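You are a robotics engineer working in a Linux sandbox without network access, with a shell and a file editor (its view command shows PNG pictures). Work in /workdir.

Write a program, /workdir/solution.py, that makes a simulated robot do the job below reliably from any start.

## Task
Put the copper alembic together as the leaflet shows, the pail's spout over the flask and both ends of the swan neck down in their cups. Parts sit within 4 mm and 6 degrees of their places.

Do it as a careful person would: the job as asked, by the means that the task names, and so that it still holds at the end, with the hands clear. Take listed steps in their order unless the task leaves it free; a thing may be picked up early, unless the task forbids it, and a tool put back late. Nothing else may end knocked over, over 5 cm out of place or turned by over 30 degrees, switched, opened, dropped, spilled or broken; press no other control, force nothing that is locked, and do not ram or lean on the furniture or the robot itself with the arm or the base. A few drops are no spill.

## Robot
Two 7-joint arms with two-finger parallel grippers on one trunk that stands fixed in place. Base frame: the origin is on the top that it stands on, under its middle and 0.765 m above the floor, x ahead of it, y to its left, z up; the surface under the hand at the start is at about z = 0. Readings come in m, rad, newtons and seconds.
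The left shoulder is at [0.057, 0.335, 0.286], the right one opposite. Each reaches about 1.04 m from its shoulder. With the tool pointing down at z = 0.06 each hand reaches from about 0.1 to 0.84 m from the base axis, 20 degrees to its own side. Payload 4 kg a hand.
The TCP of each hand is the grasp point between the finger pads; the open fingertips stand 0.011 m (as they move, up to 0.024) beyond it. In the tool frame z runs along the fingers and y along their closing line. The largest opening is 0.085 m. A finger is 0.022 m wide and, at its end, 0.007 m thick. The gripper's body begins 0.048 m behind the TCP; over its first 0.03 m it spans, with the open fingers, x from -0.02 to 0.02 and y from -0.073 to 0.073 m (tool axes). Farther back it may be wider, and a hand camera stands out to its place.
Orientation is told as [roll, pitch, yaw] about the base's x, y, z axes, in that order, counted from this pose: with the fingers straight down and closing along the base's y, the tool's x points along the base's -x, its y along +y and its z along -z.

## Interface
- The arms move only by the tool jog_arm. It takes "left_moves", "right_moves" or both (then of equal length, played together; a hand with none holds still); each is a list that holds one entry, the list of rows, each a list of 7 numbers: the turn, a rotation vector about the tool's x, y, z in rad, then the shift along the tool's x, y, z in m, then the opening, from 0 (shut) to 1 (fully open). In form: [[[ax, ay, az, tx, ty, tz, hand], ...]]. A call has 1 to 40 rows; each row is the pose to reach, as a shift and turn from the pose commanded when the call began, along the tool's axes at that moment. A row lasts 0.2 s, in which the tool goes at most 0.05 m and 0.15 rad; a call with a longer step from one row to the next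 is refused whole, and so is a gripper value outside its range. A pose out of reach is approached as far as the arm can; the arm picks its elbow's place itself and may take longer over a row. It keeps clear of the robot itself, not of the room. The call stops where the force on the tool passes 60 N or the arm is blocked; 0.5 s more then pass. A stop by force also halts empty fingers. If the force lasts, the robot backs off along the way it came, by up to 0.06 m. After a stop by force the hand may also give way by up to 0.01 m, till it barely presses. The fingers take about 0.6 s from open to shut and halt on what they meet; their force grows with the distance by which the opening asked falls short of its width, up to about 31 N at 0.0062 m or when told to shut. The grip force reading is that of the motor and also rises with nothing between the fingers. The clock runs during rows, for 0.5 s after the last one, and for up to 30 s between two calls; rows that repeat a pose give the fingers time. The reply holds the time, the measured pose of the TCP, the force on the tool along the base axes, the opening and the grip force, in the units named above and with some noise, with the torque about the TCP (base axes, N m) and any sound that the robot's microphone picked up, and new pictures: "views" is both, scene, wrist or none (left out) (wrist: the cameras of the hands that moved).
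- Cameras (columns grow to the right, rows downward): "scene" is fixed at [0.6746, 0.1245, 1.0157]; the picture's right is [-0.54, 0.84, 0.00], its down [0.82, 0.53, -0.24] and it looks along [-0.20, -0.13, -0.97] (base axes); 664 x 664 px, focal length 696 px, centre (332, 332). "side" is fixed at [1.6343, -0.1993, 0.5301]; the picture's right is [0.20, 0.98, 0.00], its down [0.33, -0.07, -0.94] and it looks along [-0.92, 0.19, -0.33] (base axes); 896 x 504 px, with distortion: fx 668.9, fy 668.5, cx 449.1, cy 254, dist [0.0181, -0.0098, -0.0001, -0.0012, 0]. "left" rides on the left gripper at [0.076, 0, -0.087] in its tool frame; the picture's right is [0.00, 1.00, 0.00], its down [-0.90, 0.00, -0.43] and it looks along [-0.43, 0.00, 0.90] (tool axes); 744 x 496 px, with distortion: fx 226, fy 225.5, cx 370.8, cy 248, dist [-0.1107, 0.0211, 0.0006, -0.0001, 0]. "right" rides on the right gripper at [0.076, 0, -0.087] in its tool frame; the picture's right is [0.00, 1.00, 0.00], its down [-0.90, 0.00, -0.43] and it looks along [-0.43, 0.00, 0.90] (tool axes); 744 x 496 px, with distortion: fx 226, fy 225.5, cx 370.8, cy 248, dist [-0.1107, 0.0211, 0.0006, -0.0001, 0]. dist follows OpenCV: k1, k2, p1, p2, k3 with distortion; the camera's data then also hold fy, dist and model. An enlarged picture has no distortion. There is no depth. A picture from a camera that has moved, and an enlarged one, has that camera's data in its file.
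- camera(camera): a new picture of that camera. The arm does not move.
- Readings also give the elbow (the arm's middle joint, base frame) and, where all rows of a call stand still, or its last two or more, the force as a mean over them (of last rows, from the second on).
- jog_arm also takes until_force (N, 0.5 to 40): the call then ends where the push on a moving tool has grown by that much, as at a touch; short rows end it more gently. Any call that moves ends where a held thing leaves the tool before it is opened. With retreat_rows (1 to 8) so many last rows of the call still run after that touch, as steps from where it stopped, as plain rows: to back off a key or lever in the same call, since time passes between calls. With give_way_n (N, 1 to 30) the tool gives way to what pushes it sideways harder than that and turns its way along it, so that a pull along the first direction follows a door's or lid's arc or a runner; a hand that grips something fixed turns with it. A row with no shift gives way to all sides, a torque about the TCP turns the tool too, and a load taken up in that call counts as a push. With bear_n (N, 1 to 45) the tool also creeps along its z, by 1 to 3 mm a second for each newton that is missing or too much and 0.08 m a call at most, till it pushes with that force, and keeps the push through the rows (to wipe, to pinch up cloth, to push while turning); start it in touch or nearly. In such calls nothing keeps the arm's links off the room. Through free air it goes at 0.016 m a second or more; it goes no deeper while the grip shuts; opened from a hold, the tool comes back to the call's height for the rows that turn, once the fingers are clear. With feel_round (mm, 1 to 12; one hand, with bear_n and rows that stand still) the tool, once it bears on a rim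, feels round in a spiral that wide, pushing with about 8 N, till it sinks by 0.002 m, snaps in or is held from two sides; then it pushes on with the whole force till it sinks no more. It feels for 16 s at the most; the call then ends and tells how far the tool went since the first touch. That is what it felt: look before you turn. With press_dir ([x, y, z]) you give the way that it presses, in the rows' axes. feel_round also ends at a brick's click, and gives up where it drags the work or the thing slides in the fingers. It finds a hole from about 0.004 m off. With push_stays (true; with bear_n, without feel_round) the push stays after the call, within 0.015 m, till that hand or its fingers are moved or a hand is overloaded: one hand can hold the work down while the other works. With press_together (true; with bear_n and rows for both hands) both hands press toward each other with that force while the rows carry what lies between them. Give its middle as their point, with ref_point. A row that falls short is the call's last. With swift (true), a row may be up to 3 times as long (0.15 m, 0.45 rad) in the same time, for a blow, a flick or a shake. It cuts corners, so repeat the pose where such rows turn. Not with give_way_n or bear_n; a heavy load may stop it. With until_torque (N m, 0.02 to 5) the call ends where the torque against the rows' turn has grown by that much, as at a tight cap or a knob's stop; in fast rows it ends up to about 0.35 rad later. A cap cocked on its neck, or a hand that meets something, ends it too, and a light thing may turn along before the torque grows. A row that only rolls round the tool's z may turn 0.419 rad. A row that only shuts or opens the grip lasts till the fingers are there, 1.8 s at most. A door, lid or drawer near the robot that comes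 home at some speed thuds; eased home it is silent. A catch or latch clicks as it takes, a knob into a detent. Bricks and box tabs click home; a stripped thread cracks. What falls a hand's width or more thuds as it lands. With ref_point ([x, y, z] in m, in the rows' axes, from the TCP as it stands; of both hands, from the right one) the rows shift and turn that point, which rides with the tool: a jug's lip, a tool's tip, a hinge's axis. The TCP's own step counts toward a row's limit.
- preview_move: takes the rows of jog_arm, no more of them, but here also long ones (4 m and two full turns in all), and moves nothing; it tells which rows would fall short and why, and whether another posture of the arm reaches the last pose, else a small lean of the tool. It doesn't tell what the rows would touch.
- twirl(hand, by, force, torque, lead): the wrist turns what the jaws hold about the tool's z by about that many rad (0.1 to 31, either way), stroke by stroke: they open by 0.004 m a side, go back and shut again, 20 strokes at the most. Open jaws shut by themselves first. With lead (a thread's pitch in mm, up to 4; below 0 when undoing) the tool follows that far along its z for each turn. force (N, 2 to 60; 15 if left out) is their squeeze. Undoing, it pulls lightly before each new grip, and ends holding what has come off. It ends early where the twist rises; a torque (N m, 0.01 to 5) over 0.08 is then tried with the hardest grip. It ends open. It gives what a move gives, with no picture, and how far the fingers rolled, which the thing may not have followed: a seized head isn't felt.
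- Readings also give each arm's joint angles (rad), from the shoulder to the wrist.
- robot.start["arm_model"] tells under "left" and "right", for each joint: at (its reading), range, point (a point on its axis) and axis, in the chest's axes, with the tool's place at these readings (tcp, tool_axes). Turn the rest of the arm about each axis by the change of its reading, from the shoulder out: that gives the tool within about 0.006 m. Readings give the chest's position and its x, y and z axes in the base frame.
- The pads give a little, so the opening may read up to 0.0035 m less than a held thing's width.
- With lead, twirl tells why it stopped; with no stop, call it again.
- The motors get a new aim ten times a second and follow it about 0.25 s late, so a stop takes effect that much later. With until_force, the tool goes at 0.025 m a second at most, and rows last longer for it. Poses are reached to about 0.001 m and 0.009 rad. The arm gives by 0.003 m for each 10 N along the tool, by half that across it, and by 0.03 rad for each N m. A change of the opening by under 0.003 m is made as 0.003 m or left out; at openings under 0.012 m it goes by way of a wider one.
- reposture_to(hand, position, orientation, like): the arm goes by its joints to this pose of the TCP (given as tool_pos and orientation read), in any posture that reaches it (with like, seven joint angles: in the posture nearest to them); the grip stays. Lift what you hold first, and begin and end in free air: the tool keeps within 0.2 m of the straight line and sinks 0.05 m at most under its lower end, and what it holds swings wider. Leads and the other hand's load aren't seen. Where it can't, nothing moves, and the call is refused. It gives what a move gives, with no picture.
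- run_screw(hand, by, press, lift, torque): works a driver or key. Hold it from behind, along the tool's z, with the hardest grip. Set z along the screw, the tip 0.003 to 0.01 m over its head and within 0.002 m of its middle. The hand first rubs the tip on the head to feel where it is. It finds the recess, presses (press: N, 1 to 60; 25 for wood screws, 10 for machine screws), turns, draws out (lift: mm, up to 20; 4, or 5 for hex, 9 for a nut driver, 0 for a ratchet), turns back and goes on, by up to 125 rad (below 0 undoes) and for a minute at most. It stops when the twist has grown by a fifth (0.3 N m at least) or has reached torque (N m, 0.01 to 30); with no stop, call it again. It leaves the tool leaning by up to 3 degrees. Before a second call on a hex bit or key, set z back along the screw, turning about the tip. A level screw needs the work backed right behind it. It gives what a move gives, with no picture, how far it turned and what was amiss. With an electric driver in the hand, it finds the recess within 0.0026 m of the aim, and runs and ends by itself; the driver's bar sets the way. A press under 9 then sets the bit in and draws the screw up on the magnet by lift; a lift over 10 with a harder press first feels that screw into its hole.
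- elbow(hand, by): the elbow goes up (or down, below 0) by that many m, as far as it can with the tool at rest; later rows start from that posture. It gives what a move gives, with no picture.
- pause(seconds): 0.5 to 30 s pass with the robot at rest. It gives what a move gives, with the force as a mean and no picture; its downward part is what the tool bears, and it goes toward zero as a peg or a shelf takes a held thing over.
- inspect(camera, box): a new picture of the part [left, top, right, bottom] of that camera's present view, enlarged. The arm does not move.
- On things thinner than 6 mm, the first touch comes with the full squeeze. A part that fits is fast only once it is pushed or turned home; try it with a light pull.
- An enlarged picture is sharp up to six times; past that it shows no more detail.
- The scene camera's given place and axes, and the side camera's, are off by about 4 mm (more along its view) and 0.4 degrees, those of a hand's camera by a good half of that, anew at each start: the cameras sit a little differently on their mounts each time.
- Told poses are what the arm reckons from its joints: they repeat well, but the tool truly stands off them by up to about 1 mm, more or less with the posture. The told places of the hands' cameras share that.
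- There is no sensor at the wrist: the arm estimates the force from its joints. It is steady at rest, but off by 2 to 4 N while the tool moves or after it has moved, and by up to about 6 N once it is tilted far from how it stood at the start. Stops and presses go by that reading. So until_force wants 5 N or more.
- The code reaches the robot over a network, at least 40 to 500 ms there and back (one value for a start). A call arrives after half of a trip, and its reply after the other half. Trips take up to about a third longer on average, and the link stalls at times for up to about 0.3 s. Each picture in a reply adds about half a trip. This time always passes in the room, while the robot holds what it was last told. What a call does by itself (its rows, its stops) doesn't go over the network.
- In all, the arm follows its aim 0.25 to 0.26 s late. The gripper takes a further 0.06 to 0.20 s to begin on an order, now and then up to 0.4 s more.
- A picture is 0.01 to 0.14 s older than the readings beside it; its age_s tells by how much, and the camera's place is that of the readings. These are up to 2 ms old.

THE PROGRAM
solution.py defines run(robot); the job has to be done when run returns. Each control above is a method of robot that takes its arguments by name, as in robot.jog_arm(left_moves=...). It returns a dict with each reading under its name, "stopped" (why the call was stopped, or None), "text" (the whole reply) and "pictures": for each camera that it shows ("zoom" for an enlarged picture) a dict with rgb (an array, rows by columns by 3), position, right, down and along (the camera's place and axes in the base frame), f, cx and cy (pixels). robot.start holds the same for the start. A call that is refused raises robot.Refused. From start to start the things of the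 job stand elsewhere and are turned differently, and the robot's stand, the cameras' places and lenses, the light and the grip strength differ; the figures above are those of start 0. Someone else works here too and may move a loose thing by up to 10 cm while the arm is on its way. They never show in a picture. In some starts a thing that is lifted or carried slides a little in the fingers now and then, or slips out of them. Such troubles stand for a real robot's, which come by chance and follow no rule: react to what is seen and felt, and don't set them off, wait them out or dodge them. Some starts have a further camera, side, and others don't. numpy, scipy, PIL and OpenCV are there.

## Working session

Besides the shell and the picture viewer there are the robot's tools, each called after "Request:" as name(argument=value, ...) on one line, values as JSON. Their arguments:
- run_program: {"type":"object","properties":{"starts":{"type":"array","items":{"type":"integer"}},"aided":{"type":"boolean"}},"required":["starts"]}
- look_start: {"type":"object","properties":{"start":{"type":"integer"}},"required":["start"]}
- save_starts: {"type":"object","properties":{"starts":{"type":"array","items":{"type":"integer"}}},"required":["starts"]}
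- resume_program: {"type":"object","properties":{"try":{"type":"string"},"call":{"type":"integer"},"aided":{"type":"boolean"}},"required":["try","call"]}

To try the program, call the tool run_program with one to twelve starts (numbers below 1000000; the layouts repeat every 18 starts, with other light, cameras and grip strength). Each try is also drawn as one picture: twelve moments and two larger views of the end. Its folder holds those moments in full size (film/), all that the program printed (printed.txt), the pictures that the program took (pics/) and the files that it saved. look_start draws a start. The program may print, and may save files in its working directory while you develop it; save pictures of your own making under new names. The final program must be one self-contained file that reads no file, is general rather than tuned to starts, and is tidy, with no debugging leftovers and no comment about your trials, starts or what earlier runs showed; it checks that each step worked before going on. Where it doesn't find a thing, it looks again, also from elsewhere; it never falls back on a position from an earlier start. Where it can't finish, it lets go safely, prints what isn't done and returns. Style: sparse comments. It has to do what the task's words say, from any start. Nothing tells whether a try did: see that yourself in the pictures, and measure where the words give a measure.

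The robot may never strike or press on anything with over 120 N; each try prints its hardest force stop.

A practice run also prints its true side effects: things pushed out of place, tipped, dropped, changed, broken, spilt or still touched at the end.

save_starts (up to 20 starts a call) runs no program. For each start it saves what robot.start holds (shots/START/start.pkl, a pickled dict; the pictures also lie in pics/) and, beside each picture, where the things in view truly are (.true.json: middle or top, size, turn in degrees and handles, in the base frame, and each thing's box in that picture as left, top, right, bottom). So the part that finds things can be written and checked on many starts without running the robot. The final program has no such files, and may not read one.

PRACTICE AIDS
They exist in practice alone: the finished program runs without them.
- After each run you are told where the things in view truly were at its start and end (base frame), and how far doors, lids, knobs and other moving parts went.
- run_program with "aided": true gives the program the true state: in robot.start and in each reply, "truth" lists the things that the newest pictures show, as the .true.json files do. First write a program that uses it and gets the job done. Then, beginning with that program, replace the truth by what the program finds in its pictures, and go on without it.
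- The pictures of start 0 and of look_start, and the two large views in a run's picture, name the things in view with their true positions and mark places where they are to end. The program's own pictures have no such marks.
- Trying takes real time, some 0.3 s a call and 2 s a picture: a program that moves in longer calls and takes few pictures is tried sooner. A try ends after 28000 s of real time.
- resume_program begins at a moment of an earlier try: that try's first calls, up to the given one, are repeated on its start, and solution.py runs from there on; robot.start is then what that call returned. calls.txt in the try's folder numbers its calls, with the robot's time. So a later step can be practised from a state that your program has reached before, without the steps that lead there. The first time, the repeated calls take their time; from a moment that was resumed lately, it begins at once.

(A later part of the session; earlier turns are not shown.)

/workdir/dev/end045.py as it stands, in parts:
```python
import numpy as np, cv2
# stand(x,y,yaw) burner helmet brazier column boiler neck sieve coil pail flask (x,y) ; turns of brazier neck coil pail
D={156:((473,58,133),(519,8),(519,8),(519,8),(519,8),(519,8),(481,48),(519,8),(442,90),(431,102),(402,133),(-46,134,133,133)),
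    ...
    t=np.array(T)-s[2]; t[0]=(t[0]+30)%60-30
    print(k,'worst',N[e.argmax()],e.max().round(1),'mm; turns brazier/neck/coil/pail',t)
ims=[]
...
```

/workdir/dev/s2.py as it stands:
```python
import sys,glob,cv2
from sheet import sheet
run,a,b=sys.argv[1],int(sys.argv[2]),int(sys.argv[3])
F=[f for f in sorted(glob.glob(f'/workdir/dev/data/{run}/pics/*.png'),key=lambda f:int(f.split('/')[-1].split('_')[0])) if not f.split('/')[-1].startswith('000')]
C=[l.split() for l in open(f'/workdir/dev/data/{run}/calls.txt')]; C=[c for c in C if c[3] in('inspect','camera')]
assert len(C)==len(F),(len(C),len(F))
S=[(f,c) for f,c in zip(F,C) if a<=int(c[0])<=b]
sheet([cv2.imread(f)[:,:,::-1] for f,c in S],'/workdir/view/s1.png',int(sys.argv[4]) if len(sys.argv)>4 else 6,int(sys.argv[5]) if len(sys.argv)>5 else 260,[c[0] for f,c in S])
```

Request:
run_program(starts=[166,167,168,169,171,173,174,175,176,177,178,179])

```text
start 166: the program ran to its end; ended at 751 s after 335 calls; force stops 0; side effects: none; picture: runs/047_start166/film.png
truly, at the start (base frame, m): alembic stand middle [0.526, -0.035, 0.049], turned 137.0 degrees; spirit burner middle [0.902, -0.115, 0.028], turned 134.0 degrees; onion helmet middle [0.678, -0.163, 0.042], turned 134.0 degrees; iron brazier ring middle [0.823, -0.039, 0.037], turned 134.0 degrees; lavender column middle [0.739, -0.251, 0.038], turned 134.0 degrees; copper boiler middle [0.821, -0.179, 0.052], turned 134.0 degrees; swan neck middle [0.349, 0.132, 0.075], turned 137.0 degrees; brass sieve middle [0.705, 0.037, 0.015], turned -88.0 degrees; cooling coil middle [0.378, 0.331, 0.061], turned -59.0 degrees; cooling pail middle [0.495, 0.212, 0.046], turned -141.0 degrees; blue glass flask middle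 [0.33, 0.246, 0.036], turned 29.0 degrees; alembic leaflet middle [0.337, -0.22, 0.133], turned 130.0 degrees; alembic part tray middle [0.413, 0.244, 0.043], turned 137.0 degrees; flower bunch middle [0.641, -0.456, 0.254], turned 45.0 degrees; flower jug middle [0.668, -0.458, 0.101], turned -5.0 degrees
truly, at the end (base frame, m): alembic stand middle [0.526, -0.035, 0.049], turned 137.0 degrees; spirit burner middle [0.576, -0.082, 0.038], turned -164.0 degrees; onion helmet middle [0.576, -0.082, 0.229], turned 136.0 degrees; iron brazier ring middle [0.575, -0.082, 0.047], turned 77.0 degrees; lavender column middle [0.575, -0.082, 0.175], turned 136.0 degrees; copper boiler middle [0.575, -0.082, 0.111], turned 166.0 degrees; swan neck middle [0.535, -0.044, 0.251], turned 136.0 degrees; brass sieve middle [0.575, -0.082, 0.148], turned -117.0 degrees; cooling coil middle [0.494, -0.005, 0.147], turned 137.0 degrees; cooling pail middle [0.482, 0.005, 0.13], turned 137.0 degrees; blue glass flask middle [0.451, 0.034, 0.046], turned 31.0 degrees; alembic leaflet middle [0.337, -0.22, 0.133], turned 130.0 degrees; alembic part tray middle [0.413, 0.244, 0.043], turned 137.0 degrees; flower bunch middle [0.641, -0.456, 0.254], turned 45.0 degrees
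The alembic is put together.

start 167: the program ran to its end; ended at 690 s after 313 calls; force stops 0; side effects: none; picture: runs/047_start167/film.png
truly, at the start (base frame, m): alembic stand middle [0.511, -0.04, 0.049], turned 135.0 degrees; spirit burner middle [0.711, 0.032, 0.02], turned 54.0 degrees; onion helmet middle [0.678, -0.163, 0.042], turned 134.0 degrees; iron brazier ring middle [0.823, -0.039, 0.037], turned 134.0 degrees; lavender column middle [0.759, -0.257, 0.038], turned 64.0 degrees; copper boiler middle [0.821, -0.179, 0.052], turned 134.0 degrees; swan neck middle [0.345, 0.141, 0.075], turned 134.0 degrees; brass sieve middle [0.767, 0.089, 0.015], turned 171.0 degrees; cooling coil middle [0.335, 0.228, 0.061], turned -149.0 degrees; cooling pail middle [0.459, 0.293, 0.046], turned -57.0 degrees; blue glass flask middle [0.364, 0.323, 0.036], turned -104.0 degrees; alembic leaflet middle [0.358, -0.21, 0.133], turned 127.0 degrees; alembic part tray middle [0.414, 0.249, 0.043], turned 134.0 degrees; flower bunch middle [0.641, -0.456, 0.254], turned 45.0 degrees; flower jug middle [0.668, -0.458, 0.101], turned -5.0 degrees
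truly, at the end (base frame, m): alembic stand middle [0.511, -0.04, 0.049], turned 135.0 degrees; spirit burner middle [0.558, -0.088, 0.038], turned 54.0 degrees; onion helmet middle [0.56, -0.087, 0.229], turned 134.0 degrees; iron brazier ring middle [0.559, -0.087, 0.047], turned -165.0 degrees; lavender column middle [0.56, -0.087, 0.175], turned 64.0 degrees; copper boiler middle [0.559, -0.087, 0.111], turned 148.0 degrees; swan neck middle [0.52, -0.048, 0.251], turned 136.0 degrees; brass sieve middle [0.559, -0.088, 0.148], turned 171.0 degrees; cooling coil middle [0.479, -0.009, 0.147], turned 136.0 degrees; cooling pail middle [0.468, 0.003, 0.13], turned 134.0 degrees; blue glass flask middle [0.438, 0.033, 0.046], turned -119.0 degrees; alembic leaflet middle [0.358, -0.21, 0.133], turned 127.0 degrees; alembic part tray middle [0.414, 0.249, 0.043], turned 134.0 degrees; flower bunch middle [0.641, -0.456, 0.254], turned 45.0 degrees
The alembic is put together.

start 168: the program ran to its end; ended at 649 s after 291 calls; force stops 0; side effects: none; picture: runs/047_start168/film.png
truly, at the start (base frame, m): alembic stand middle [0.475, -0.075, 0.049], turned 135.0 degrees; spirit burner middle [0.699, 0.023, 0.02], turned 150.0 degrees; onion helmet middle [0.655, -0.193, 0.042], turned 136.0 degrees; iron brazier ring middle [0.795, -0.064, 0.037], turned 136.0 degrees; lavender column middle [0.644, -0.052, 0.03], turned -54.0 degrees; copper boiler middle [0.798, -0.204, 0.052], turned 136.0 degrees; swan neck middle [0.31, 0.105, 0.075], turned 134.0 degrees; brass sieve middle [0.843, -0.126, 0.023], turned -133.0 degrees; cooling coil middle [0.394, 0.107, 0.061], turned 42.0 degrees; cooling pail middle [0.425, 0.286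, 0.046], turned 76.0 degrees; blue glass flask middle [0.487, 0.22, 0.036], turned -60.0 degrees; alembic part tray middle [0.379, 0.213, 0.043], turned 134.0 degrees; alembic leaflet middle [0.282, -0.253, 0.133], turned 146.0 degrees; flower bunch middle [0.606, -0.491, 0.254], turned 45.0 degrees; flower jug middle [0.633, -0.493, 0.101], turned -5.0 degrees; alembic part tray middle [0.771, -0.174, 0.007], turned 136.0 degrees
truly, at the end (base frame, m): alembic stand middle [0.475, -0.075, 0.049], turned 135.0 degrees; spirit burner middle [0.523, -0.124, 0.038], turned 150.0 degrees; onion helmet middle [0.524, -0.123, 0.229], turned 135.0 degrees; iron brazier ring middle [0.523, -0.123, 0.047], turned 135.0 degrees; lavender column middle [0.524, -0.122, 0.175], turned -54.0 degrees; copper boiler middle [0.523, -0.123, 0.111], turned 136.0 degrees; swan neck middle [0.485, -0.084, 0.251], turned 136.0 degrees; brass sieve middle [0.524, -0.122, 0.148], turned -177.0 degrees; cooling coil middle [0.445, -0.045, 0.147], turned 135.0 degrees; cooling pail middle [0.433, -0.033, 0.13], turned 136.0 degrees; blue glass flask middle [0.404, -0.003, 0.046], turned -76.0 degrees; alembic leaflet middle [0.282, -0.253, 0.133], turned 146.0 degrees; flower bunch middle [0.606, -0.491, 0.254], turned 45.0 degrees; alembic part tray middle [0.379, 0.213, 0.043], turned 134.0 degrees
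truly, parts that move: giftbox right inner wall turns from 90 (shut) to 0 (open) degrees: 0 at the start, 0 to 0 on the way, 0 at the end
The alembic is put together.

start 169: the program ran to its end; ended at 736 s after 310 calls; force stops 0; side effects: none; picture: runs/047_start169/film.png
truly, at the start (base frame, m): alembic stand middle [0.471, -0.008, 0.049], turned 135.0 degrees; spirit burner middle [0.716, -0.064, 0.028], turned -44.0 degrees; onion helmet middle [0.654, -0.121, 0.042], turned 135.0 degrees; iron brazier ring middle [0.796, 0.006, 0.037], turned 135.0 degrees; lavender column middle [0.699, -0.185, 0.038], turned 48.0 degrees; copper boiler middle [0.797, -0.134, 0.052], turned 135.0 degrees; swan neck middle [0.31, 0.176, 0.075], turned 134.0 degrees; brass sieve middle [0.669, 0.056, 0.015], turned 93.0 degrees; cooling coil middle [0.398, 0.199, 0.061], turned 134.0 degrees; cooling pail middle [0.429, 0.323, 0.046], turned -128.0 degrees; blue glass flask middle [0.274, 0.296, 0.036], turned -77.0 degrees; flower bunch middle [0.606, -0.421, 0.254], turned 45.0 degrees; alembic part tray middle [0.379, 0.284, 0.043], turned 134.0 degrees; flower jug middle [0.633, -0.423, 0.101], turned -5.0 degrees; teapot lid middle [0.711, -0.76, 0.146], turned 45.0 degrees; teapot middle [0.715, -0.756, 0.074], turned 41.0 degrees
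truly, at the end (base frame, m): alembic stand middle [0.471, -0.008, 0.049], turned 135.0 degrees; spirit burner middle [0.52, -0.055, 0.038], turned -44.0 degrees; onion helmet middle [0.52, -0.056, 0.229], turned 135.0 degrees; iron brazier ring middle [0.519, -0.056, 0.047], turned 136.0 degrees; lavender column middle [0.52, -0.056, 0.175], turned 78.0 degrees; copper boiler middle [0.52, -0.056, 0.111], turned 150.0 degrees; swan neck middle [0.479, -0.017, 0.251], turned 136.0 degrees; brass sieve middle [0.519, -0.056, 0.148], turned 93.0 degrees; cooling coil middle [0.44, 0.022, 0.147], turned 136.0 degrees; cooling pail middle [0.429, 0.034, 0.13], turned 135.0 degrees; blue glass flask middle [0.399, 0.064, 0.046], turned -1.0 degrees; alembic leaflet middle [0.302, -0.173, 0.133], turned 141.0 degrees; flower bunch middle [0.606, -0.421, 0.254], turned 45.0 degrees; alembic part tray middle [0.379, 0.284, 0.043], turned 134.0 degrees
The alembic is put together.

start 171: the program ran to its end; ended at 755 s after 303 calls; force stops 0; side effects: none; picture: runs/047_start171/film.png
truly, at the start (base frame, m): alembic stand middle [0.44, -0.04, 0.049], turned 135.0 degrees; spirit burner middle [0.597, 0.011, 0.02], turned 145.0 degrees; onion helmet middle [0.608, -0.163, 0.042], turned 134.0 degrees; iron brazier ring middle [0.752, -0.039, 0.037], turned 134.0 degrees; lavender column middle [0.685, 0.046, 0.03], turned 78.0 degrees; copper boiler middle [0.729, -0.21, 0.052], turned 122.0 degrees; swan neck middle [0.274, 0.141, 0.075], turned 134.0 degrees; brass sieve middle [0.68, -0.094, 0.023], turned 134.0 degrees; cooling coil middle [0.363, 0.164, 0.061], turned 134.0 degrees; cooling pail middle [0.476, 0.288, 0.046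], turned 8.0 degrees; blue glass flask middle [0.309, 0.281, 0.036], turned 11.0 degrees; flower bunch middle [0.57, -0.456, 0.254], turned 45.0 degrees; flower jug middle [0.598, -0.458, 0.101], turned -5.0 degrees; teapot lid middle [0.675, -0.796, 0.146], turned 45.0 degrees; alembic part tray middle [0.344, 0.249, 0.043], turned 134.0 degrees; teapot middle [0.68, -0.791, 0.074], turned 41.0 degrees
truly, at the end (base frame, m): alembic stand middle [0.44, -0.04, 0.049], turned 135.0 degrees; spirit burner middle [0.487, -0.087, 0.038], turned 145.0 degrees; onion helmet middle [0.49, -0.089, 0.229], turned 135.0 degrees; iron brazier ring middle [0.489, -0.088, 0.047], turned 136.0 degrees; lavender column middle [0.49, -0.089, 0.175], turned 78.0 degrees; copper boiler middle [0.489, -0.089, 0.111], turned 152.0 degrees; swan neck middle [0.449, -0.05, 0.251], turned 135.0 degrees; brass sieve middle [0.488, -0.089, 0.148], turned 134.0 degrees; cooling coil middle [0.409, -0.009, 0.147], turned 134.0 degrees; cooling pail middle [0.398, 0.002, 0.13], turned 134.0 degrees; blue glass flask middle [0.368, 0.033, 0.046], turned 70.0 degrees; alembic leaflet middle [0.264, -0.227, 0.133], turned 123.0 degrees; flower bunch middle [0.57, -0.456, 0.254], turned 45.0 degrees; alembic part tray middle [0.344, 0.249, 0.043], turned 134.0 degrees
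The alembic is put together.

start 173: the program ran to its end; ended at 742 s after 340 calls; force stops 0; side effects: none; picture: runs/047_start173/film.png
truly, at the start (base frame, m): alembic stand middle [0.472, 0.052, 0.049], turned 135.0 degrees; spirit burner middle [0.703, 0.141, 0.02], turned -158.0 degrees; onion helmet middle [0.652, -0.051, 0.042], turned 134.0 degrees; iron brazier ring middle [0.868, 0.015, 0.037], turned 153.0 degrees; lavender column middle [0.713, -0.138, 0.038], turned 134.0 degrees; copper boiler middle [0.795, -0.065, 0.052], turned 134.0 degrees; swan neck middle [0.31, 0.247, 0.075], turned 134.0 degrees; brass sieve middle [0.638, 0.069, 0.015], turned 102.0 degrees; cooling coil middle [0.369, 0.274, 0.061], turned 87.0 degrees; cooling pail middle [0.428, 0.394, 0.046], turned 75.0 degrees; blue glass flask middle [0.27, 0.382, 0.036], turned -98.0 degrees; alembic leaflet middle [0.323, -0.094, 0.133], turned 141.0 degrees; alembic part tray middle [0.379, 0.355, 0.043], turned 134.0 degrees; flower bunch middle [0.606, -0.35, 0.254], turned 45.0 degrees; flower jug middle [0.633, -0.352, 0.101], turned -5.0 degrees
truly, at the end (base frame, m): alembic stand middle [0.472, 0.052, 0.049], turned 135.0 degrees; spirit burner middle [0.521, 0.004, 0.038], turned -158.0 degrees; onion helmet middle [0.52, 0.005, 0.229], turned 135.0 degrees; iron brazier ring middle [0.52, 0.004, 0.047], turned 76.0 degrees; lavender column middle [0.521, 0.004, 0.175], turned 147.0 degrees; copper boiler middle [0.521, 0.004, 0.111], turned -165.0 degrees; swan neck middle [0.481, 0.044, 0.251], turned 135.0 degrees; brass sieve middle [0.52, 0.004, 0.148], turned 103.0 degrees; cooling coil middle [0.441, 0.083, 0.147],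 turned 137.0 degrees; cooling pail middle [0.429, 0.093, 0.13], turned 139.0 degrees; blue glass flask middle [0.399, 0.123, 0.046], turned -37.0 degrees; flower bunch middle [0.606, -0.35, 0.254], turned 45.0 degrees; alembic leaflet middle [0.323, -0.094, 0.133], turned 141.0 degrees; alembic part tray middle [0.379, 0.355, 0.043], turned 134.0 degrees
The alembic is put together.

start 174: the program ran to its end; ended at 753 s after 306 calls; force stops 0; side effects: none; picture: runs/047_start174/film.png
truly, at the start (base frame, m): alembic stand middle [0.473, 0.058, 0.049], turned 133.0 degrees; spirit burner middle [0.84, 0.019, 0.028], turned -102.0 degrees; onion helmet middle [0.648, -0.061, 0.042], turned 134.0 degrees; iron brazier ring middle [0.674, 0.14, 0.029], turned -69.0 degrees; lavender column middle [0.708, -0.149, 0.038], turned 134.0 degrees; copper boiler middle [0.79, -0.077, 0.052], turned 134.0 degrees; swan neck middle [0.31, 0.247, 0.075], turned 134.0 degrees; brass sieve middle [0.753, 0.06, 0.023], turned -2.0 degrees; cooling coil middle [0.458, 0.333, 0.061], turned -51.0 degrees; cooling pail middle [0.406, 0.475, 0.046], turned 138.0 degrees; blue glass flask middle [0.342, 0.305, 0.036], turned 96.0 degrees; flower bunch middle [0.606, -0.35, 0.254], turned 45.0 degrees; alembic part tray middle [0.379, 0.355, 0.043], turned 134.0 degrees; teapot lid middle [0.711, -0.69, 0.146], turned 45.0 degrees; flower jug middle [0.633, -0.352, 0.101], turned -5.0 degrees; teapot middle [0.715, -0.685, 0.074], turned 41.0 degrees
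truly, at the end (base frame, m): alembic stand middle [0.473, 0.058, 0.049], turned 133.0 degrees; spirit burner middle [0.52, 0.008, 0.038], turned -29.0 degrees; onion helmet middle [0.521, 0.007, 0.229], turned 147.0 degrees; iron brazier ring middle [0.52, 0.008, 0.047], turned -48.0 degrees; lavender column middle [0.52, 0.007, 0.175], turned 177.0 degrees; copper boiler middle [0.52, 0.008, 0.111], turned 162.0 degrees; swan neck middle [0.482, 0.048, 0.251], turned 133.0 degrees; brass sieve middle [0.52, 0.008, 0.148], turned 11.0 degrees; cooling coil middle [0.443, 0.089, 0.147], turned 133.0 degrees; cooling pail middle [0.432, 0.102, 0.13], turned 133.0 degrees; blue glass flask middle [0.403, 0.132, 0.046], turned 34.0 degrees; flower bunch middle [0.606, -0.35, 0.254], turned 45.0 degrees; alembic leaflet middle [0.291, -0.113, 0.133], turned 125.0 degrees; alembic part tray middle [0.379, 0.355, 0.043], turned 134.0 degrees
truly, parts that move: giftbox right inner wall turns from 90 (shut) to 0 (open) degrees: 0 at the start, 0 to 0 on the way, 0 at the end
The alembic is put together.

start 175: the program ran to its end; ended at 1696 s after 671 calls; force stops 0; side effects: none; picture: runs/047_start175/film.png
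truly, at the start (base frame, m): alembic stand middle [0.486, 0.072, 0.049], turned 135.0 degrees; spirit burner middle [0.867, -0.009, 0.028], turned 134.0 degrees; onion helmet middle [0.643, -0.057, 0.042], turned 134.0 degrees; iron brazier ring middle [0.787, 0.067, 0.037], turned 134.0 degrees; lavender column middle [0.703, -0.145, 0.038], turned 134.0 degrees; copper boiler middle [0.786, -0.073, 0.052], turned 134.0 degrees; swan neck middle [0.31, 0.247, 0.075], turned 134.0 degrees; brass sieve middle [0.719, 0.175, 0.015], turned -87.0 degrees; cooling coil middle [0.483, 0.339, 0.061], turned 145.0 degrees; cooling pail middle [0.419, 0.427, 0.046], turned -155.0 degrees; blue glass flask middle [0.325, 0.366, 0.036], turned -166.0 degrees; alembic leaflet middle [0.328, -0.061, 0.133], turned 134.0 degrees; alembic part tray middle [0.379, 0.355, 0.043], turned 134.0 degrees; flower bunch middle [0.606, -0.35, 0.254], turned 45.0 degrees
truly, at the end (base frame, m): alembic stand middle [0.486, 0.072, 0.049], turned 135.0 degrees; spirit burner middle [0.534, 0.024, 0.038], turned 71.0 degrees; onion helmet middle [0.536, 0.025, 0.229], turned 134.0 degrees; iron brazier ring middle [0.535, 0.025, 0.047], turned 136.0 degrees; lavender column middle [0.536, 0.024, 0.175], turned 180.0 degrees; copper boiler middle [0.535, 0.025, 0.111], turned -166.0 degrees; swan neck middle [0.496, 0.065, 0.251], turned 135.0 degrees; brass sieve middle [0.535, 0.025, 0.148], turned -86.0 degrees; cooling coil middle [0.456, 0.104, 0.147], turned 136.0 degrees; cooling pail middle [0.444, 0.114, 0.13], turned 135.0 degrees; blue glass flask middle [0.414, 0.144, 0.046], turned -136.0 degrees; flower bunch middle [0.606, -0.35, 0.254], turned 45.0 degrees; alembic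 part tray middle [0.379, 0.355, 0.043], turned 134.0 degrees; alembic leaflet middle [0.328, -0.061, 0.133], turned 134.0 degrees
Setback: the brazier does not sit right.
Setback: the left arm did not arrive (stopped in row 10 (left hand): the held thing left the tool; the commanded pose is now the measured one).
Setback: the left arm did not arrive (stopped in row 6 (left hand): the held thing left the tool; the commanded pose is now the measured one).
The alembic is put together.

start 176: the program ran to its end; ended at 631 s after 302 calls; force stops 0; side effects: none; picture: runs/047_start176/film.png
truly, at the start (base frame, m): alembic stand middle [0.472, -0.087, 0.049], turned 138.0 degrees; spirit burner middle [0.867, -0.15, 0.028], turned 134.0 degrees; onion helmet middle [0.643, -0.199, 0.042], turned 134.0 degrees; iron brazier ring middle [0.622, -0.043, 0.029], turned -67.0 degrees; lavender column middle [0.703, -0.286, 0.038], turned 134.0 degrees; copper boiler middle [0.786, -0.214, 0.052], turned 134.0 degrees; swan neck middle [0.3, 0.092, 0.075], turned 136.0 degrees; brass sieve middle [0.701, 0.046, 0.015], turned -105.0 degrees; cooling coil middle [0.375, 0.124, 0.061], turned -70.0 degrees; cooling pail middle [0.437, 0.24, 0.046], turned 111.0 degrees; blue glass flask middle [0.294, 0.254, 0.036], turned 17.0 degrees; alembic leaflet middle [0.305, -0.239, 0.133], turned 128.0 degrees; flower bunch middle [0.606, -0.491, 0.254], turned 45.0 degrees; alembic part tray middle [0.366, 0.203, 0.043], turned 136.0 degrees; flower jug middle [0.633, -0.493, 0.101], turned -5.0 degrees; alembic part tray middle [0.76, -0.183, 0.007], turned 134.0 degrees
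truly, at the end (base frame, m): alembic stand middle [0.472, -0.087, 0.049], turned 138.0 degrees; spirit burner middle [0.523, -0.133, 0.038], turned 167.0 degrees; onion helmet middle [0.524, -0.131, 0.229], turned 136.0 degrees; iron brazier ring middle [0.523, -0.132, 0.047], turned -102.0 degrees; lavender column middle [0.524, -0.132, 0.175], turned 122.0 degrees; copper boiler middle [0.524, -0.132, 0.111], turned 137.0 degrees; swan neck middle [0.482, -0.096, 0.251], turned 139.0 degrees; brass sieve middle [0.524, -0.132, 0.148], turned -117.0 degrees; cooling coil middle [0.44, -0.058, 0.147], turned 138.0 degrees; cooling pail middle [0.428, -0.047, 0.13], turned 138.0 degrees; blue glass flask middle [0.397, -0.019, 0.046], turned 80.0 degrees; alembic leaflet middle [0.305, -0.239, 0.133], turned 128.0 degrees; flower bunch middle [0.606, -0.491, 0.254], turned 45.0 degrees; alembic part tray middle [0.366, 0.203, 0.043], turned 136.0 degrees
truly, parts that move: giftbox right front ear turns from 90 (shut) to 0 (open) degrees: 0 at the start, 0 to 0 on the way, 0 at the end
The alembic is put together.

start 177: the program ran to its end; ended at 807 s after 330 calls; force stops 0; side effects: none; picture: runs/047_start177/film.png
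truly, at the start (base frame, m): alembic stand middle [0.482, -0.069, 0.049], turned 137.0 degrees; spirit burner middle [0.636, -0.057, 0.02], turned 82.0 degrees; onion helmet middle [0.643, -0.199, 0.042], turned 134.0 degrees; iron brazier ring middle [0.703, 0.018, 0.029], turned -150.0 degrees; lavender column middle [0.703, -0.286, 0.038], turned 134.0 degrees; copper boiler middle [0.786, -0.214, 0.052], turned 134.0 degrees; swan neck middle [0.31, 0.105, 0.075], turned 134.0 degrees; brass sieve middle [0.715, -0.129, 0.023], turned 134.0 degrees; cooling coil middle [0.395, 0.142, 0.061], turned -36.0 degrees; cooling pail middle [0.446, 0.278, 0.046], turned 143.0 degrees; blue glass flask middle [0.294, 0.264, 0.036], turned -99.0 degrees; alembic part tray middle [0.379, 0.213, 0.043], turned 134.0 degrees; flower bunch middle [0.606, -0.491, 0.254], turned 45.0 degrees; flower jug middle [0.633, -0.493, 0.101], turned -5.0 degrees; teapot lid middle [0.71, -0.831, 0.146], turned 45.0 degrees; teapot middle [0.715, -0.827, 0.074], turned 41.0 degrees
truly, at the end (base frame, m): alembic stand middle [0.482, -0.069, 0.049], turned 137.0 degrees; spirit burner middle [0.532, -0.115, 0.038], turned 84.0 degrees; onion helmet middle [0.532, -0.114, 0.229], turned 135.0 degrees; iron brazier ring middle [0.532, -0.116, 0.047], turned -165.0 degrees; lavender column middle [0.532, -0.115, 0.175], turned 112.0 degrees; copper boiler middle [0.532, -0.116, 0.111], turned 136.0 degrees; swan neck middle [0.49, -0.077, 0.251], turned 138.0 degrees; brass sieve middle [0.531, -0.116, 0.148], turned 136.0 degrees; cooling coil middle [0.449, -0.04, 0.147], turned 136.0 degrees; cooling pail middle [0.438, -0.029, 0.13], turned 137.0 degrees; blue glass flask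 middle [0.408, 0.0, 0.046], turned -23.0 degrees; alembic leaflet middle [0.31, -0.254, 0.133], turned 142.0 degrees; flower bunch middle [0.606, -0.491, 0.254], turned 45.0 degrees; alembic part tray middle [0.379, 0.214, 0.043], turned 134.0 degrees
The alembic is put together.

start 178: the program ran to its end; ended at 1497 s after 621 calls; force stops 0; side effects: none; picture: runs/047_start178/film.png
truly, at the start (base frame, m): alembic stand middle [0.499, -0.049, 0.049], turned 134.0 degrees; spirit burner middle [0.733, 0.055, 0.02], turned -178.0 degrees; onion helmet middle [0.678, -0.163, 0.042], turned 134.0 degrees; iron brazier ring middle [0.88, -0.085, 0.037], turned -124.0 degrees; lavender column middle [0.754, -0.257, 0.038], turned 67.0 degrees; copper boiler middle [0.821, -0.179, 0.052], turned 134.0 degrees; swan neck middle [0.345, 0.141, 0.075], turned 134.0 degrees; brass sieve middle [0.656, -0.007, 0.015], turned -57.0 degrees; cooling coil middle [0.44, 0.185, 0.061], turned -137.0 degrees; cooling pail middle [0.429, 0.345, 0.046], turned -107.0 degrees; blue glass flask middle [0.334, 0.264, 0.036], turned 110.0 degrees; alembic leaflet middle [0.359, -0.21, 0.133], turned 133.0 degrees; flower bunch middle [0.641, -0.456, 0.254], turned 45.0 degrees; flower jug middle [0.668, -0.458, 0.101], turned -5.0 degrees; alembic part tray middle [0.414, 0.249, 0.043], turned 134.0 degrees; alembic part tray middle [0.795, -0.148, 0.007], turned 134.0 degrees
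truly, at the end (base frame, m): alembic stand middle [0.499, -0.049, 0.049], turned 134.0 degrees; spirit burner middle [0.547, -0.098, 0.038], turned -37.0 degrees; onion helmet middle [0.548, -0.097, 0.229], turned 129.0 degrees; iron brazier ring middle [0.547, -0.098, 0.047], turned -166.0 degrees; lavender column middle [0.547, -0.097, 0.175], turned 76.0 degrees; copper boiler middle [0.547, -0.097, 0.111], turned 148.0 degrees; swan neck middle [0.508, -0.058, 0.251], turned 135.0 degrees; brass sieve middle [0.547, -0.097, 0.148], turned -61.0 degrees; cooling coil middle [0.469, -0.019, 0.147], turned 135.0 degrees; cooling pail middle [0.457, -0.007, 0.13], turned 134.0 degrees; blue glass flask middle [0.429, 0.025, 0.046], turned 109.0 degrees; alembic leaflet middle [0.359, -0.21, 0.133], turned 133.0 degrees; alembic part tray middle [0.414, 0.249, 0.043], turned 134.0 degrees; flower bunch middle [0.641, -0.456, 0.254], turned 45.0 degrees
Setback: the left arm did not arrive (stopped in row 12 (left hand): the held thing left the tool; the commanded pose is now the measured one).
Setback: the left arm did not arrive (stopped in row 13 (left hand): the held thing left the tool; the commanded pose is now the measured one).
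Setback: the right arm did not arrive (stopped in row 7 (right hand): the held thing left the tool; the commanded pose is now the measured one).
The alembic is put together.

start 179: the program ran to its end; ended at 904 s after 395 calls; force stops 0; side effects: none; picture: runs/047_start179/film.png
truly, at the start (base frame, m): alembic stand middle [0.453, -0.036, 0.049], turned 132.0 degrees; spirit burner middle [0.832, -0.115, 0.028], turned 134.0 degrees; onion helmet middle [0.608, -0.163, 0.042], turned 134.0 degrees; iron brazier ring middle [0.716, -0.053, 0.037], turned -25.0 degrees; lavender column middle [0.668, -0.251, 0.038], turned 134.0 degrees; copper boiler middle [0.75, -0.179, 0.052], turned 134.0 degrees; swan neck middle [0.261, 0.128, 0.075], turned 134.0 degrees; brass sieve middle [0.7, 0.077, 0.015], turned 13.0 degrees; cooling coil middle [0.406, 0.226, 0.061], turned -40.0 degrees; cooling pail middle [0.316, 0.341, 0.046], turned 131.0 degrees; blue glass flask middle [0.444, 0.286, 0.036], turned -1.0 degrees; flower bunch middle [0.57, -0.456, 0.254], turned 45.0 degrees; alembic part tray middle [0.33, 0.237, 0.043], turned 134.0 degrees; alembic leaflet middle [0.258, -0.225, 0.133], turned 139.0 degrees; flower jug middle [0.598, -0.458, 0.101], turned -5.0 degrees; alembic part tray middle [0.725, -0.148, 0.007], turned 134.0 degrees
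truly, at the end (base frame, m): alembic stand middle [0.453, -0.036, 0.049], turned 132.0 degrees; spirit burner middle [0.499, -0.087, 0.038], turned 145.0 degrees; onion helmet middle [0.5, -0.085, 0.229], turned 132.0 degrees; iron brazier ring middle [0.5, -0.086, 0.047], turned -48.0 degrees; lavender column middle [0.5, -0.086, 0.175], turned 131.0 degrees; copper boiler middle [0.5, -0.086, 0.111], turned 146.0 degrees; swan neck middle [0.463, -0.045, 0.251], turned 133.0 degrees; brass sieve middle [0.499, -0.085, 0.148], turned 10.0 degrees; cooling coil middle [0.424, -0.003, 0.147], turned 132.0 degrees; cooling pail middle [0.414, 0.008, 0.13], turned 132.0 degrees; blue glass flask middle [0.385, 0.04, 0.046], turned 11.0 degrees; alembic leaflet middle [0.258, -0.225, 0.133], turned 139.0 degrees; flower bunch middle [0.57, -0.456, 0.254], turned 45.0 degrees; alembic part tray middle [0.33, 0.237, 0.043], turned 134.0 degrees
Setback: the burner is not where it was.
The alembic is put together.
```

```bash
cd /workdir; cp -al runs/047_* dev/data/; cp -r src dev/src_047; cat > dev/end047.py <<'EOF'
import numpy as np, cv2, os
D={166:((526,-35,137),(576,-82),(576,-82),(575,-82),(575,-82),(575,-82),(535,-44),(575,-82),(494,-5),(482,5),(451,34),(77,136,137,137)),
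167:((511,-40,135),(558,-88),(560,-87),(559,-87),(560,-87),(559,-87),(520,-48),(559,-88),(479,-9),(468,3),(438,33),(-165,136,136,134)),
168:((475,-75,135),(523,-124),(524,-123),(523,-123),(524,-122),(523,-123),(485,-84),(524,-122),(445,-45),(433,-33),(404,-3),(135,136,135,136)),
169:((471,-8,135),(520,-55),(520,-56),(519,-56),(520,-56),(520,-56),(479,-17),(519,-56),(440,22),(429,34),(399,64),(136,136,136,135)),
171:((440,-40,135),(487,-87),(490,-89),(489,-88),(490,-89),(489,-89),(449,-50),(488,-89),(409,-9),(398,2),(368,33),(136,135,134,134)),
173:((472,52,135),(521,4),(520,5),(520,4),(521,4),(521,4),(481,44),(520,4),(441,83),(429,93),(399,123),(76,135,137,139)),
174:((473,58,133),(520,8),(521,7),(520,8),(520,7),(520,8),(482,48),(520,8),(443,89),(432,102),(403,132),(-48,133,133,133)),
175:((486,72,135),(534,24),(536,25),(535,25),(536,24),(535,25),(496,65),(535,25),(456,104),(444,114),(414,144),(136,135,136,135)),
176:((472,-87,138),(523,-133),(524,-131),(523,-132),(524,-132),(524,-132),(482,-96),(524,-132),(440,-58),(428,-47),(397,-19),(-102,139,138,138)),
177:((482,-69,137),(532,-115),(532,-114),(532,-116),(532,-115),(532,-116),(490,-77),(531,-116),(449,-40),(438,-29),(408,0),(-165,138,136,137)),
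178:((499,-49,134),(547,-98),(548,-97),(547,-98),(547,-97),(547,-97),(508,-58),(547,-97),(469,-19),(457,-7),(429,25),(-166,135,135,134)),
179:((453,-36,132),(499,-87),(500,-85),(500,-86),(500,-86),(500,-86),(463,-45),(499,-85),(424,-3),(414,8),(385,40),(-48,133,132,132))}
N='burner helmet brazier column boiler neck sieve coil pail flask'.split(); A=np.array([-68,-68,-68,-68,-68,-12,-68,44,60,102])
for k,(s,*P,T) in D.items():
    a=np.radians(s[2]); e=np.linalg.norm(np.array(P)-s[:2]-np.outer(A,[np.cos(a),np.sin(a)]),axis=1)
    t=np.array(T)-s[2]; t[0]=(t[0]+30)%60-30; b=np.radians(T[3])
    print(k,'worst',N[e.argmax()],e.max().round(1),'mm; turns brazier/neck/coil/pail',t,'spout from flask middle',np.linalg.norm(np.array(P[8])+42*np.array([np.cos(b),np.sin(b)])-P[9]).round(1))
ims=[]
for k in D:
    d=f'/workdir/runs/047_start{k}/film/'; im=cv2.imread(d+sorted(os.listdir(d))[-1]); h,w=im.shape[:2]; im=cv2.resize(im[:,(w-h)//2:(w+h)//2],(400,400),interpolation=cv2.INTER_AREA); cv2.putText(im,str(k),(5,390),0,0.8,(0,255,0),2); ims.append(im)
cv2.imwrite('/workdir/view/s2.png',np.vstack([np.hstack(ims[i:i+4]) for i in (0,4,8)]))
EOF
python dev/end047.py; md5sum solution.py runs/047_start179/solution.py; grep -cE "open\(|pickle|truth|imwrite|development" solution.py; cd dev; python s2.py 047_start175 90 290 8 195
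```

```text
166 worst brazier 1.0 mm; turns brazier/neck/coil/pail [ 0 -1  0  0] spout from flask middle 0.5
167 worst helmet 1.4 mm; turns brazier/neck/coil/pail [ 0  1  1 -1] spout from flask middle 0.9
168 worst neck 1.6 mm; turns brazier/neck/coil/pail [0 1 0 1] spout from flask middle 1.5
169 worst burner 1.4 mm; turns brazier/neck/coil/pail [1 1 1 0] spout from flask middle 0.4
171 worst helmet 2.1 mm; turns brazier/neck/coil/pail [ 1  0 -1 -1] spout from flask middle 1.1
173 worst pail 1.5 mm; turns brazier/neck/coil/pail [1 0 2 4] spout from flask middle 3.0
174 worst helmet 2.1 mm; turns brazier/neck/coil/pail [-1  0  0  0] spout from flask middle 0.8
175 worst helmet 2.2 mm; turns brazier/neck/coil/pail [1 0 1 0] spout from flask middle 0.4
176 worst helmet 2.1 mm; turns brazier/neck/coil/pail [0 1 0 0] spout from flask middle 0.2
177 worst helmet 1.4 mm; turns brazier/neck/coil/pail [-2  1 -1  0] spout from flask middle 0.8
178 worst helmet 2.0 mm; turns brazier/neck/coil/pail [0 1 1 0] spout from flask middle 2.1
179 worst helmet 2.1 mm; turns brazier/neck/coil/pail [0 1 0 0] spout from flask middle 1.2
1161f864b219b2d44ed0531aeaa0c7c9  solution.py
1161f864b219b2d44ed0531aeaa0c7c9  runs/047_start179/solution.py
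0
```

View /workdir/view/s2.png

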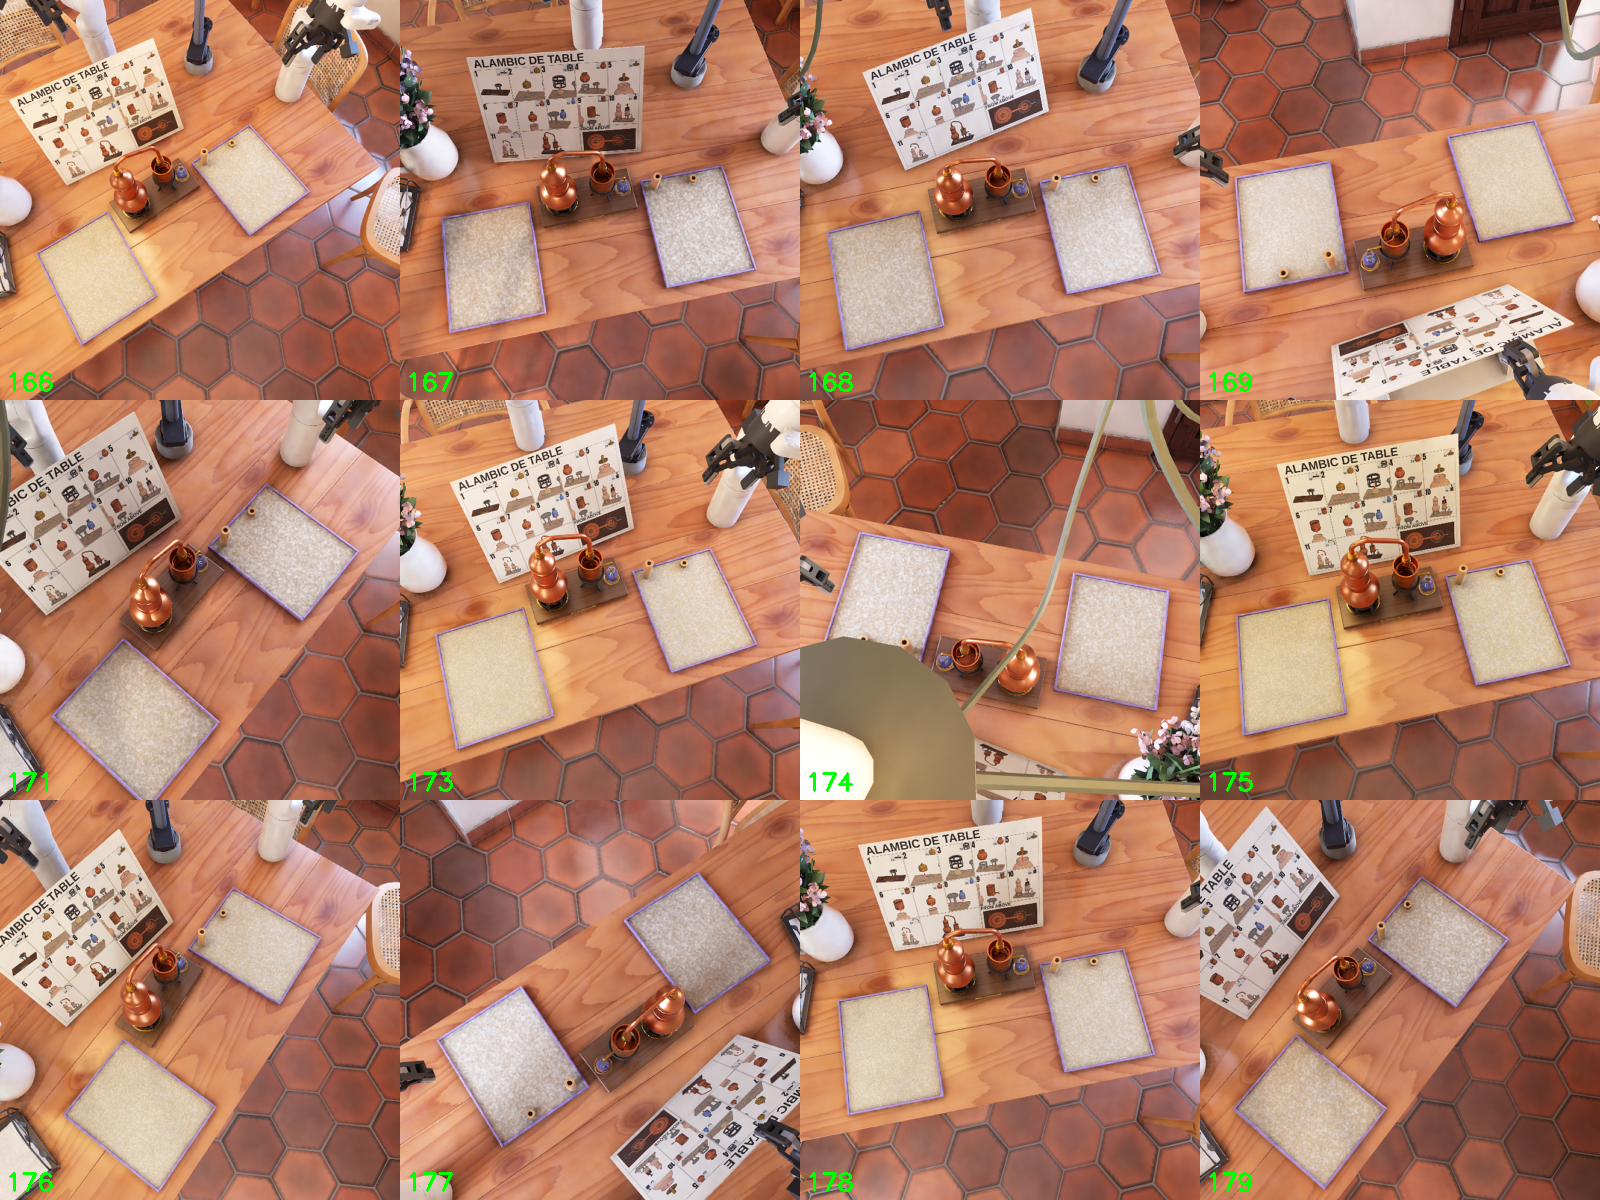

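View /workdir/view/s1.png

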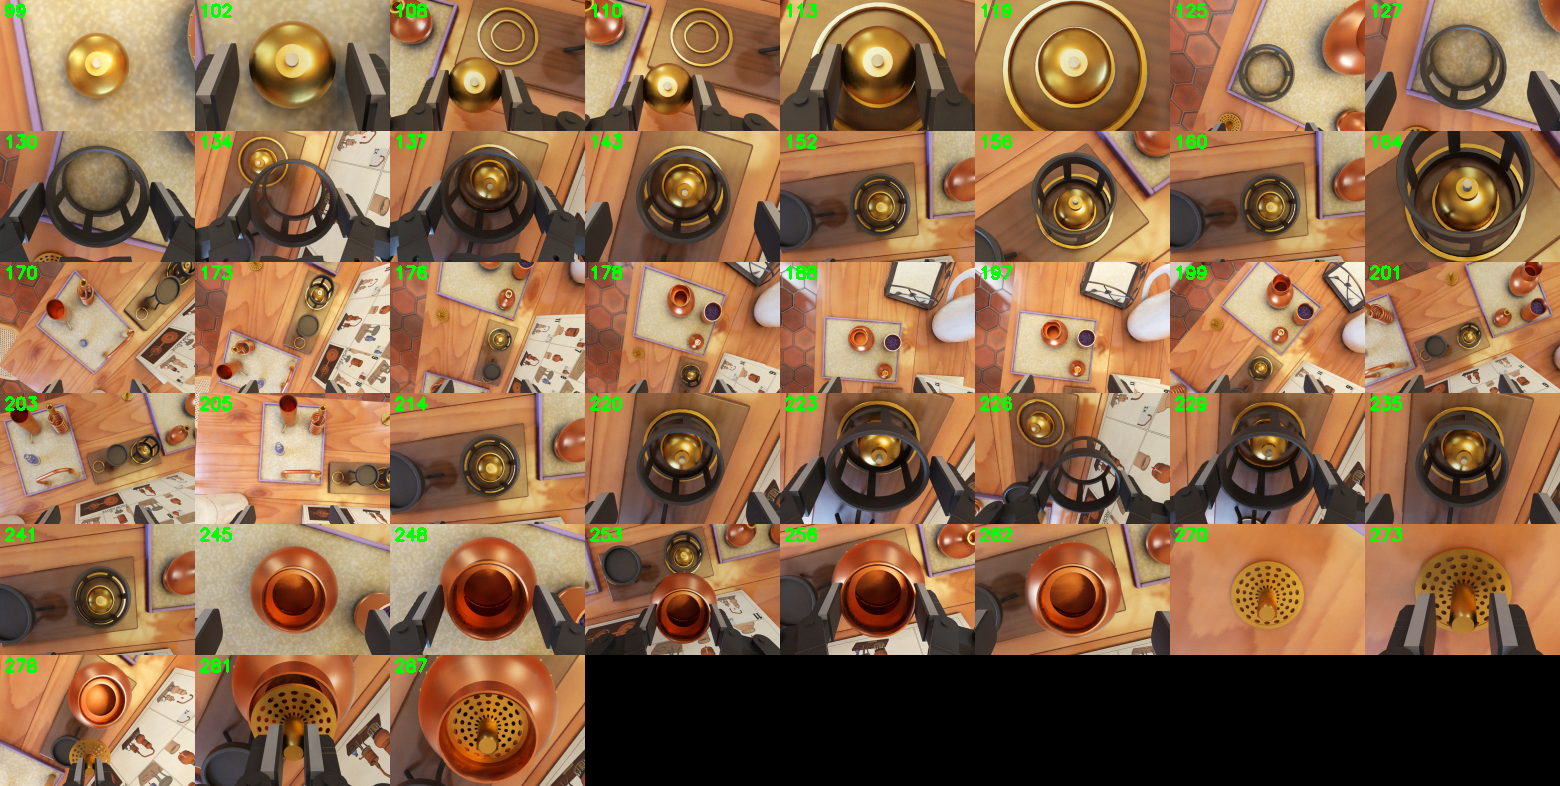

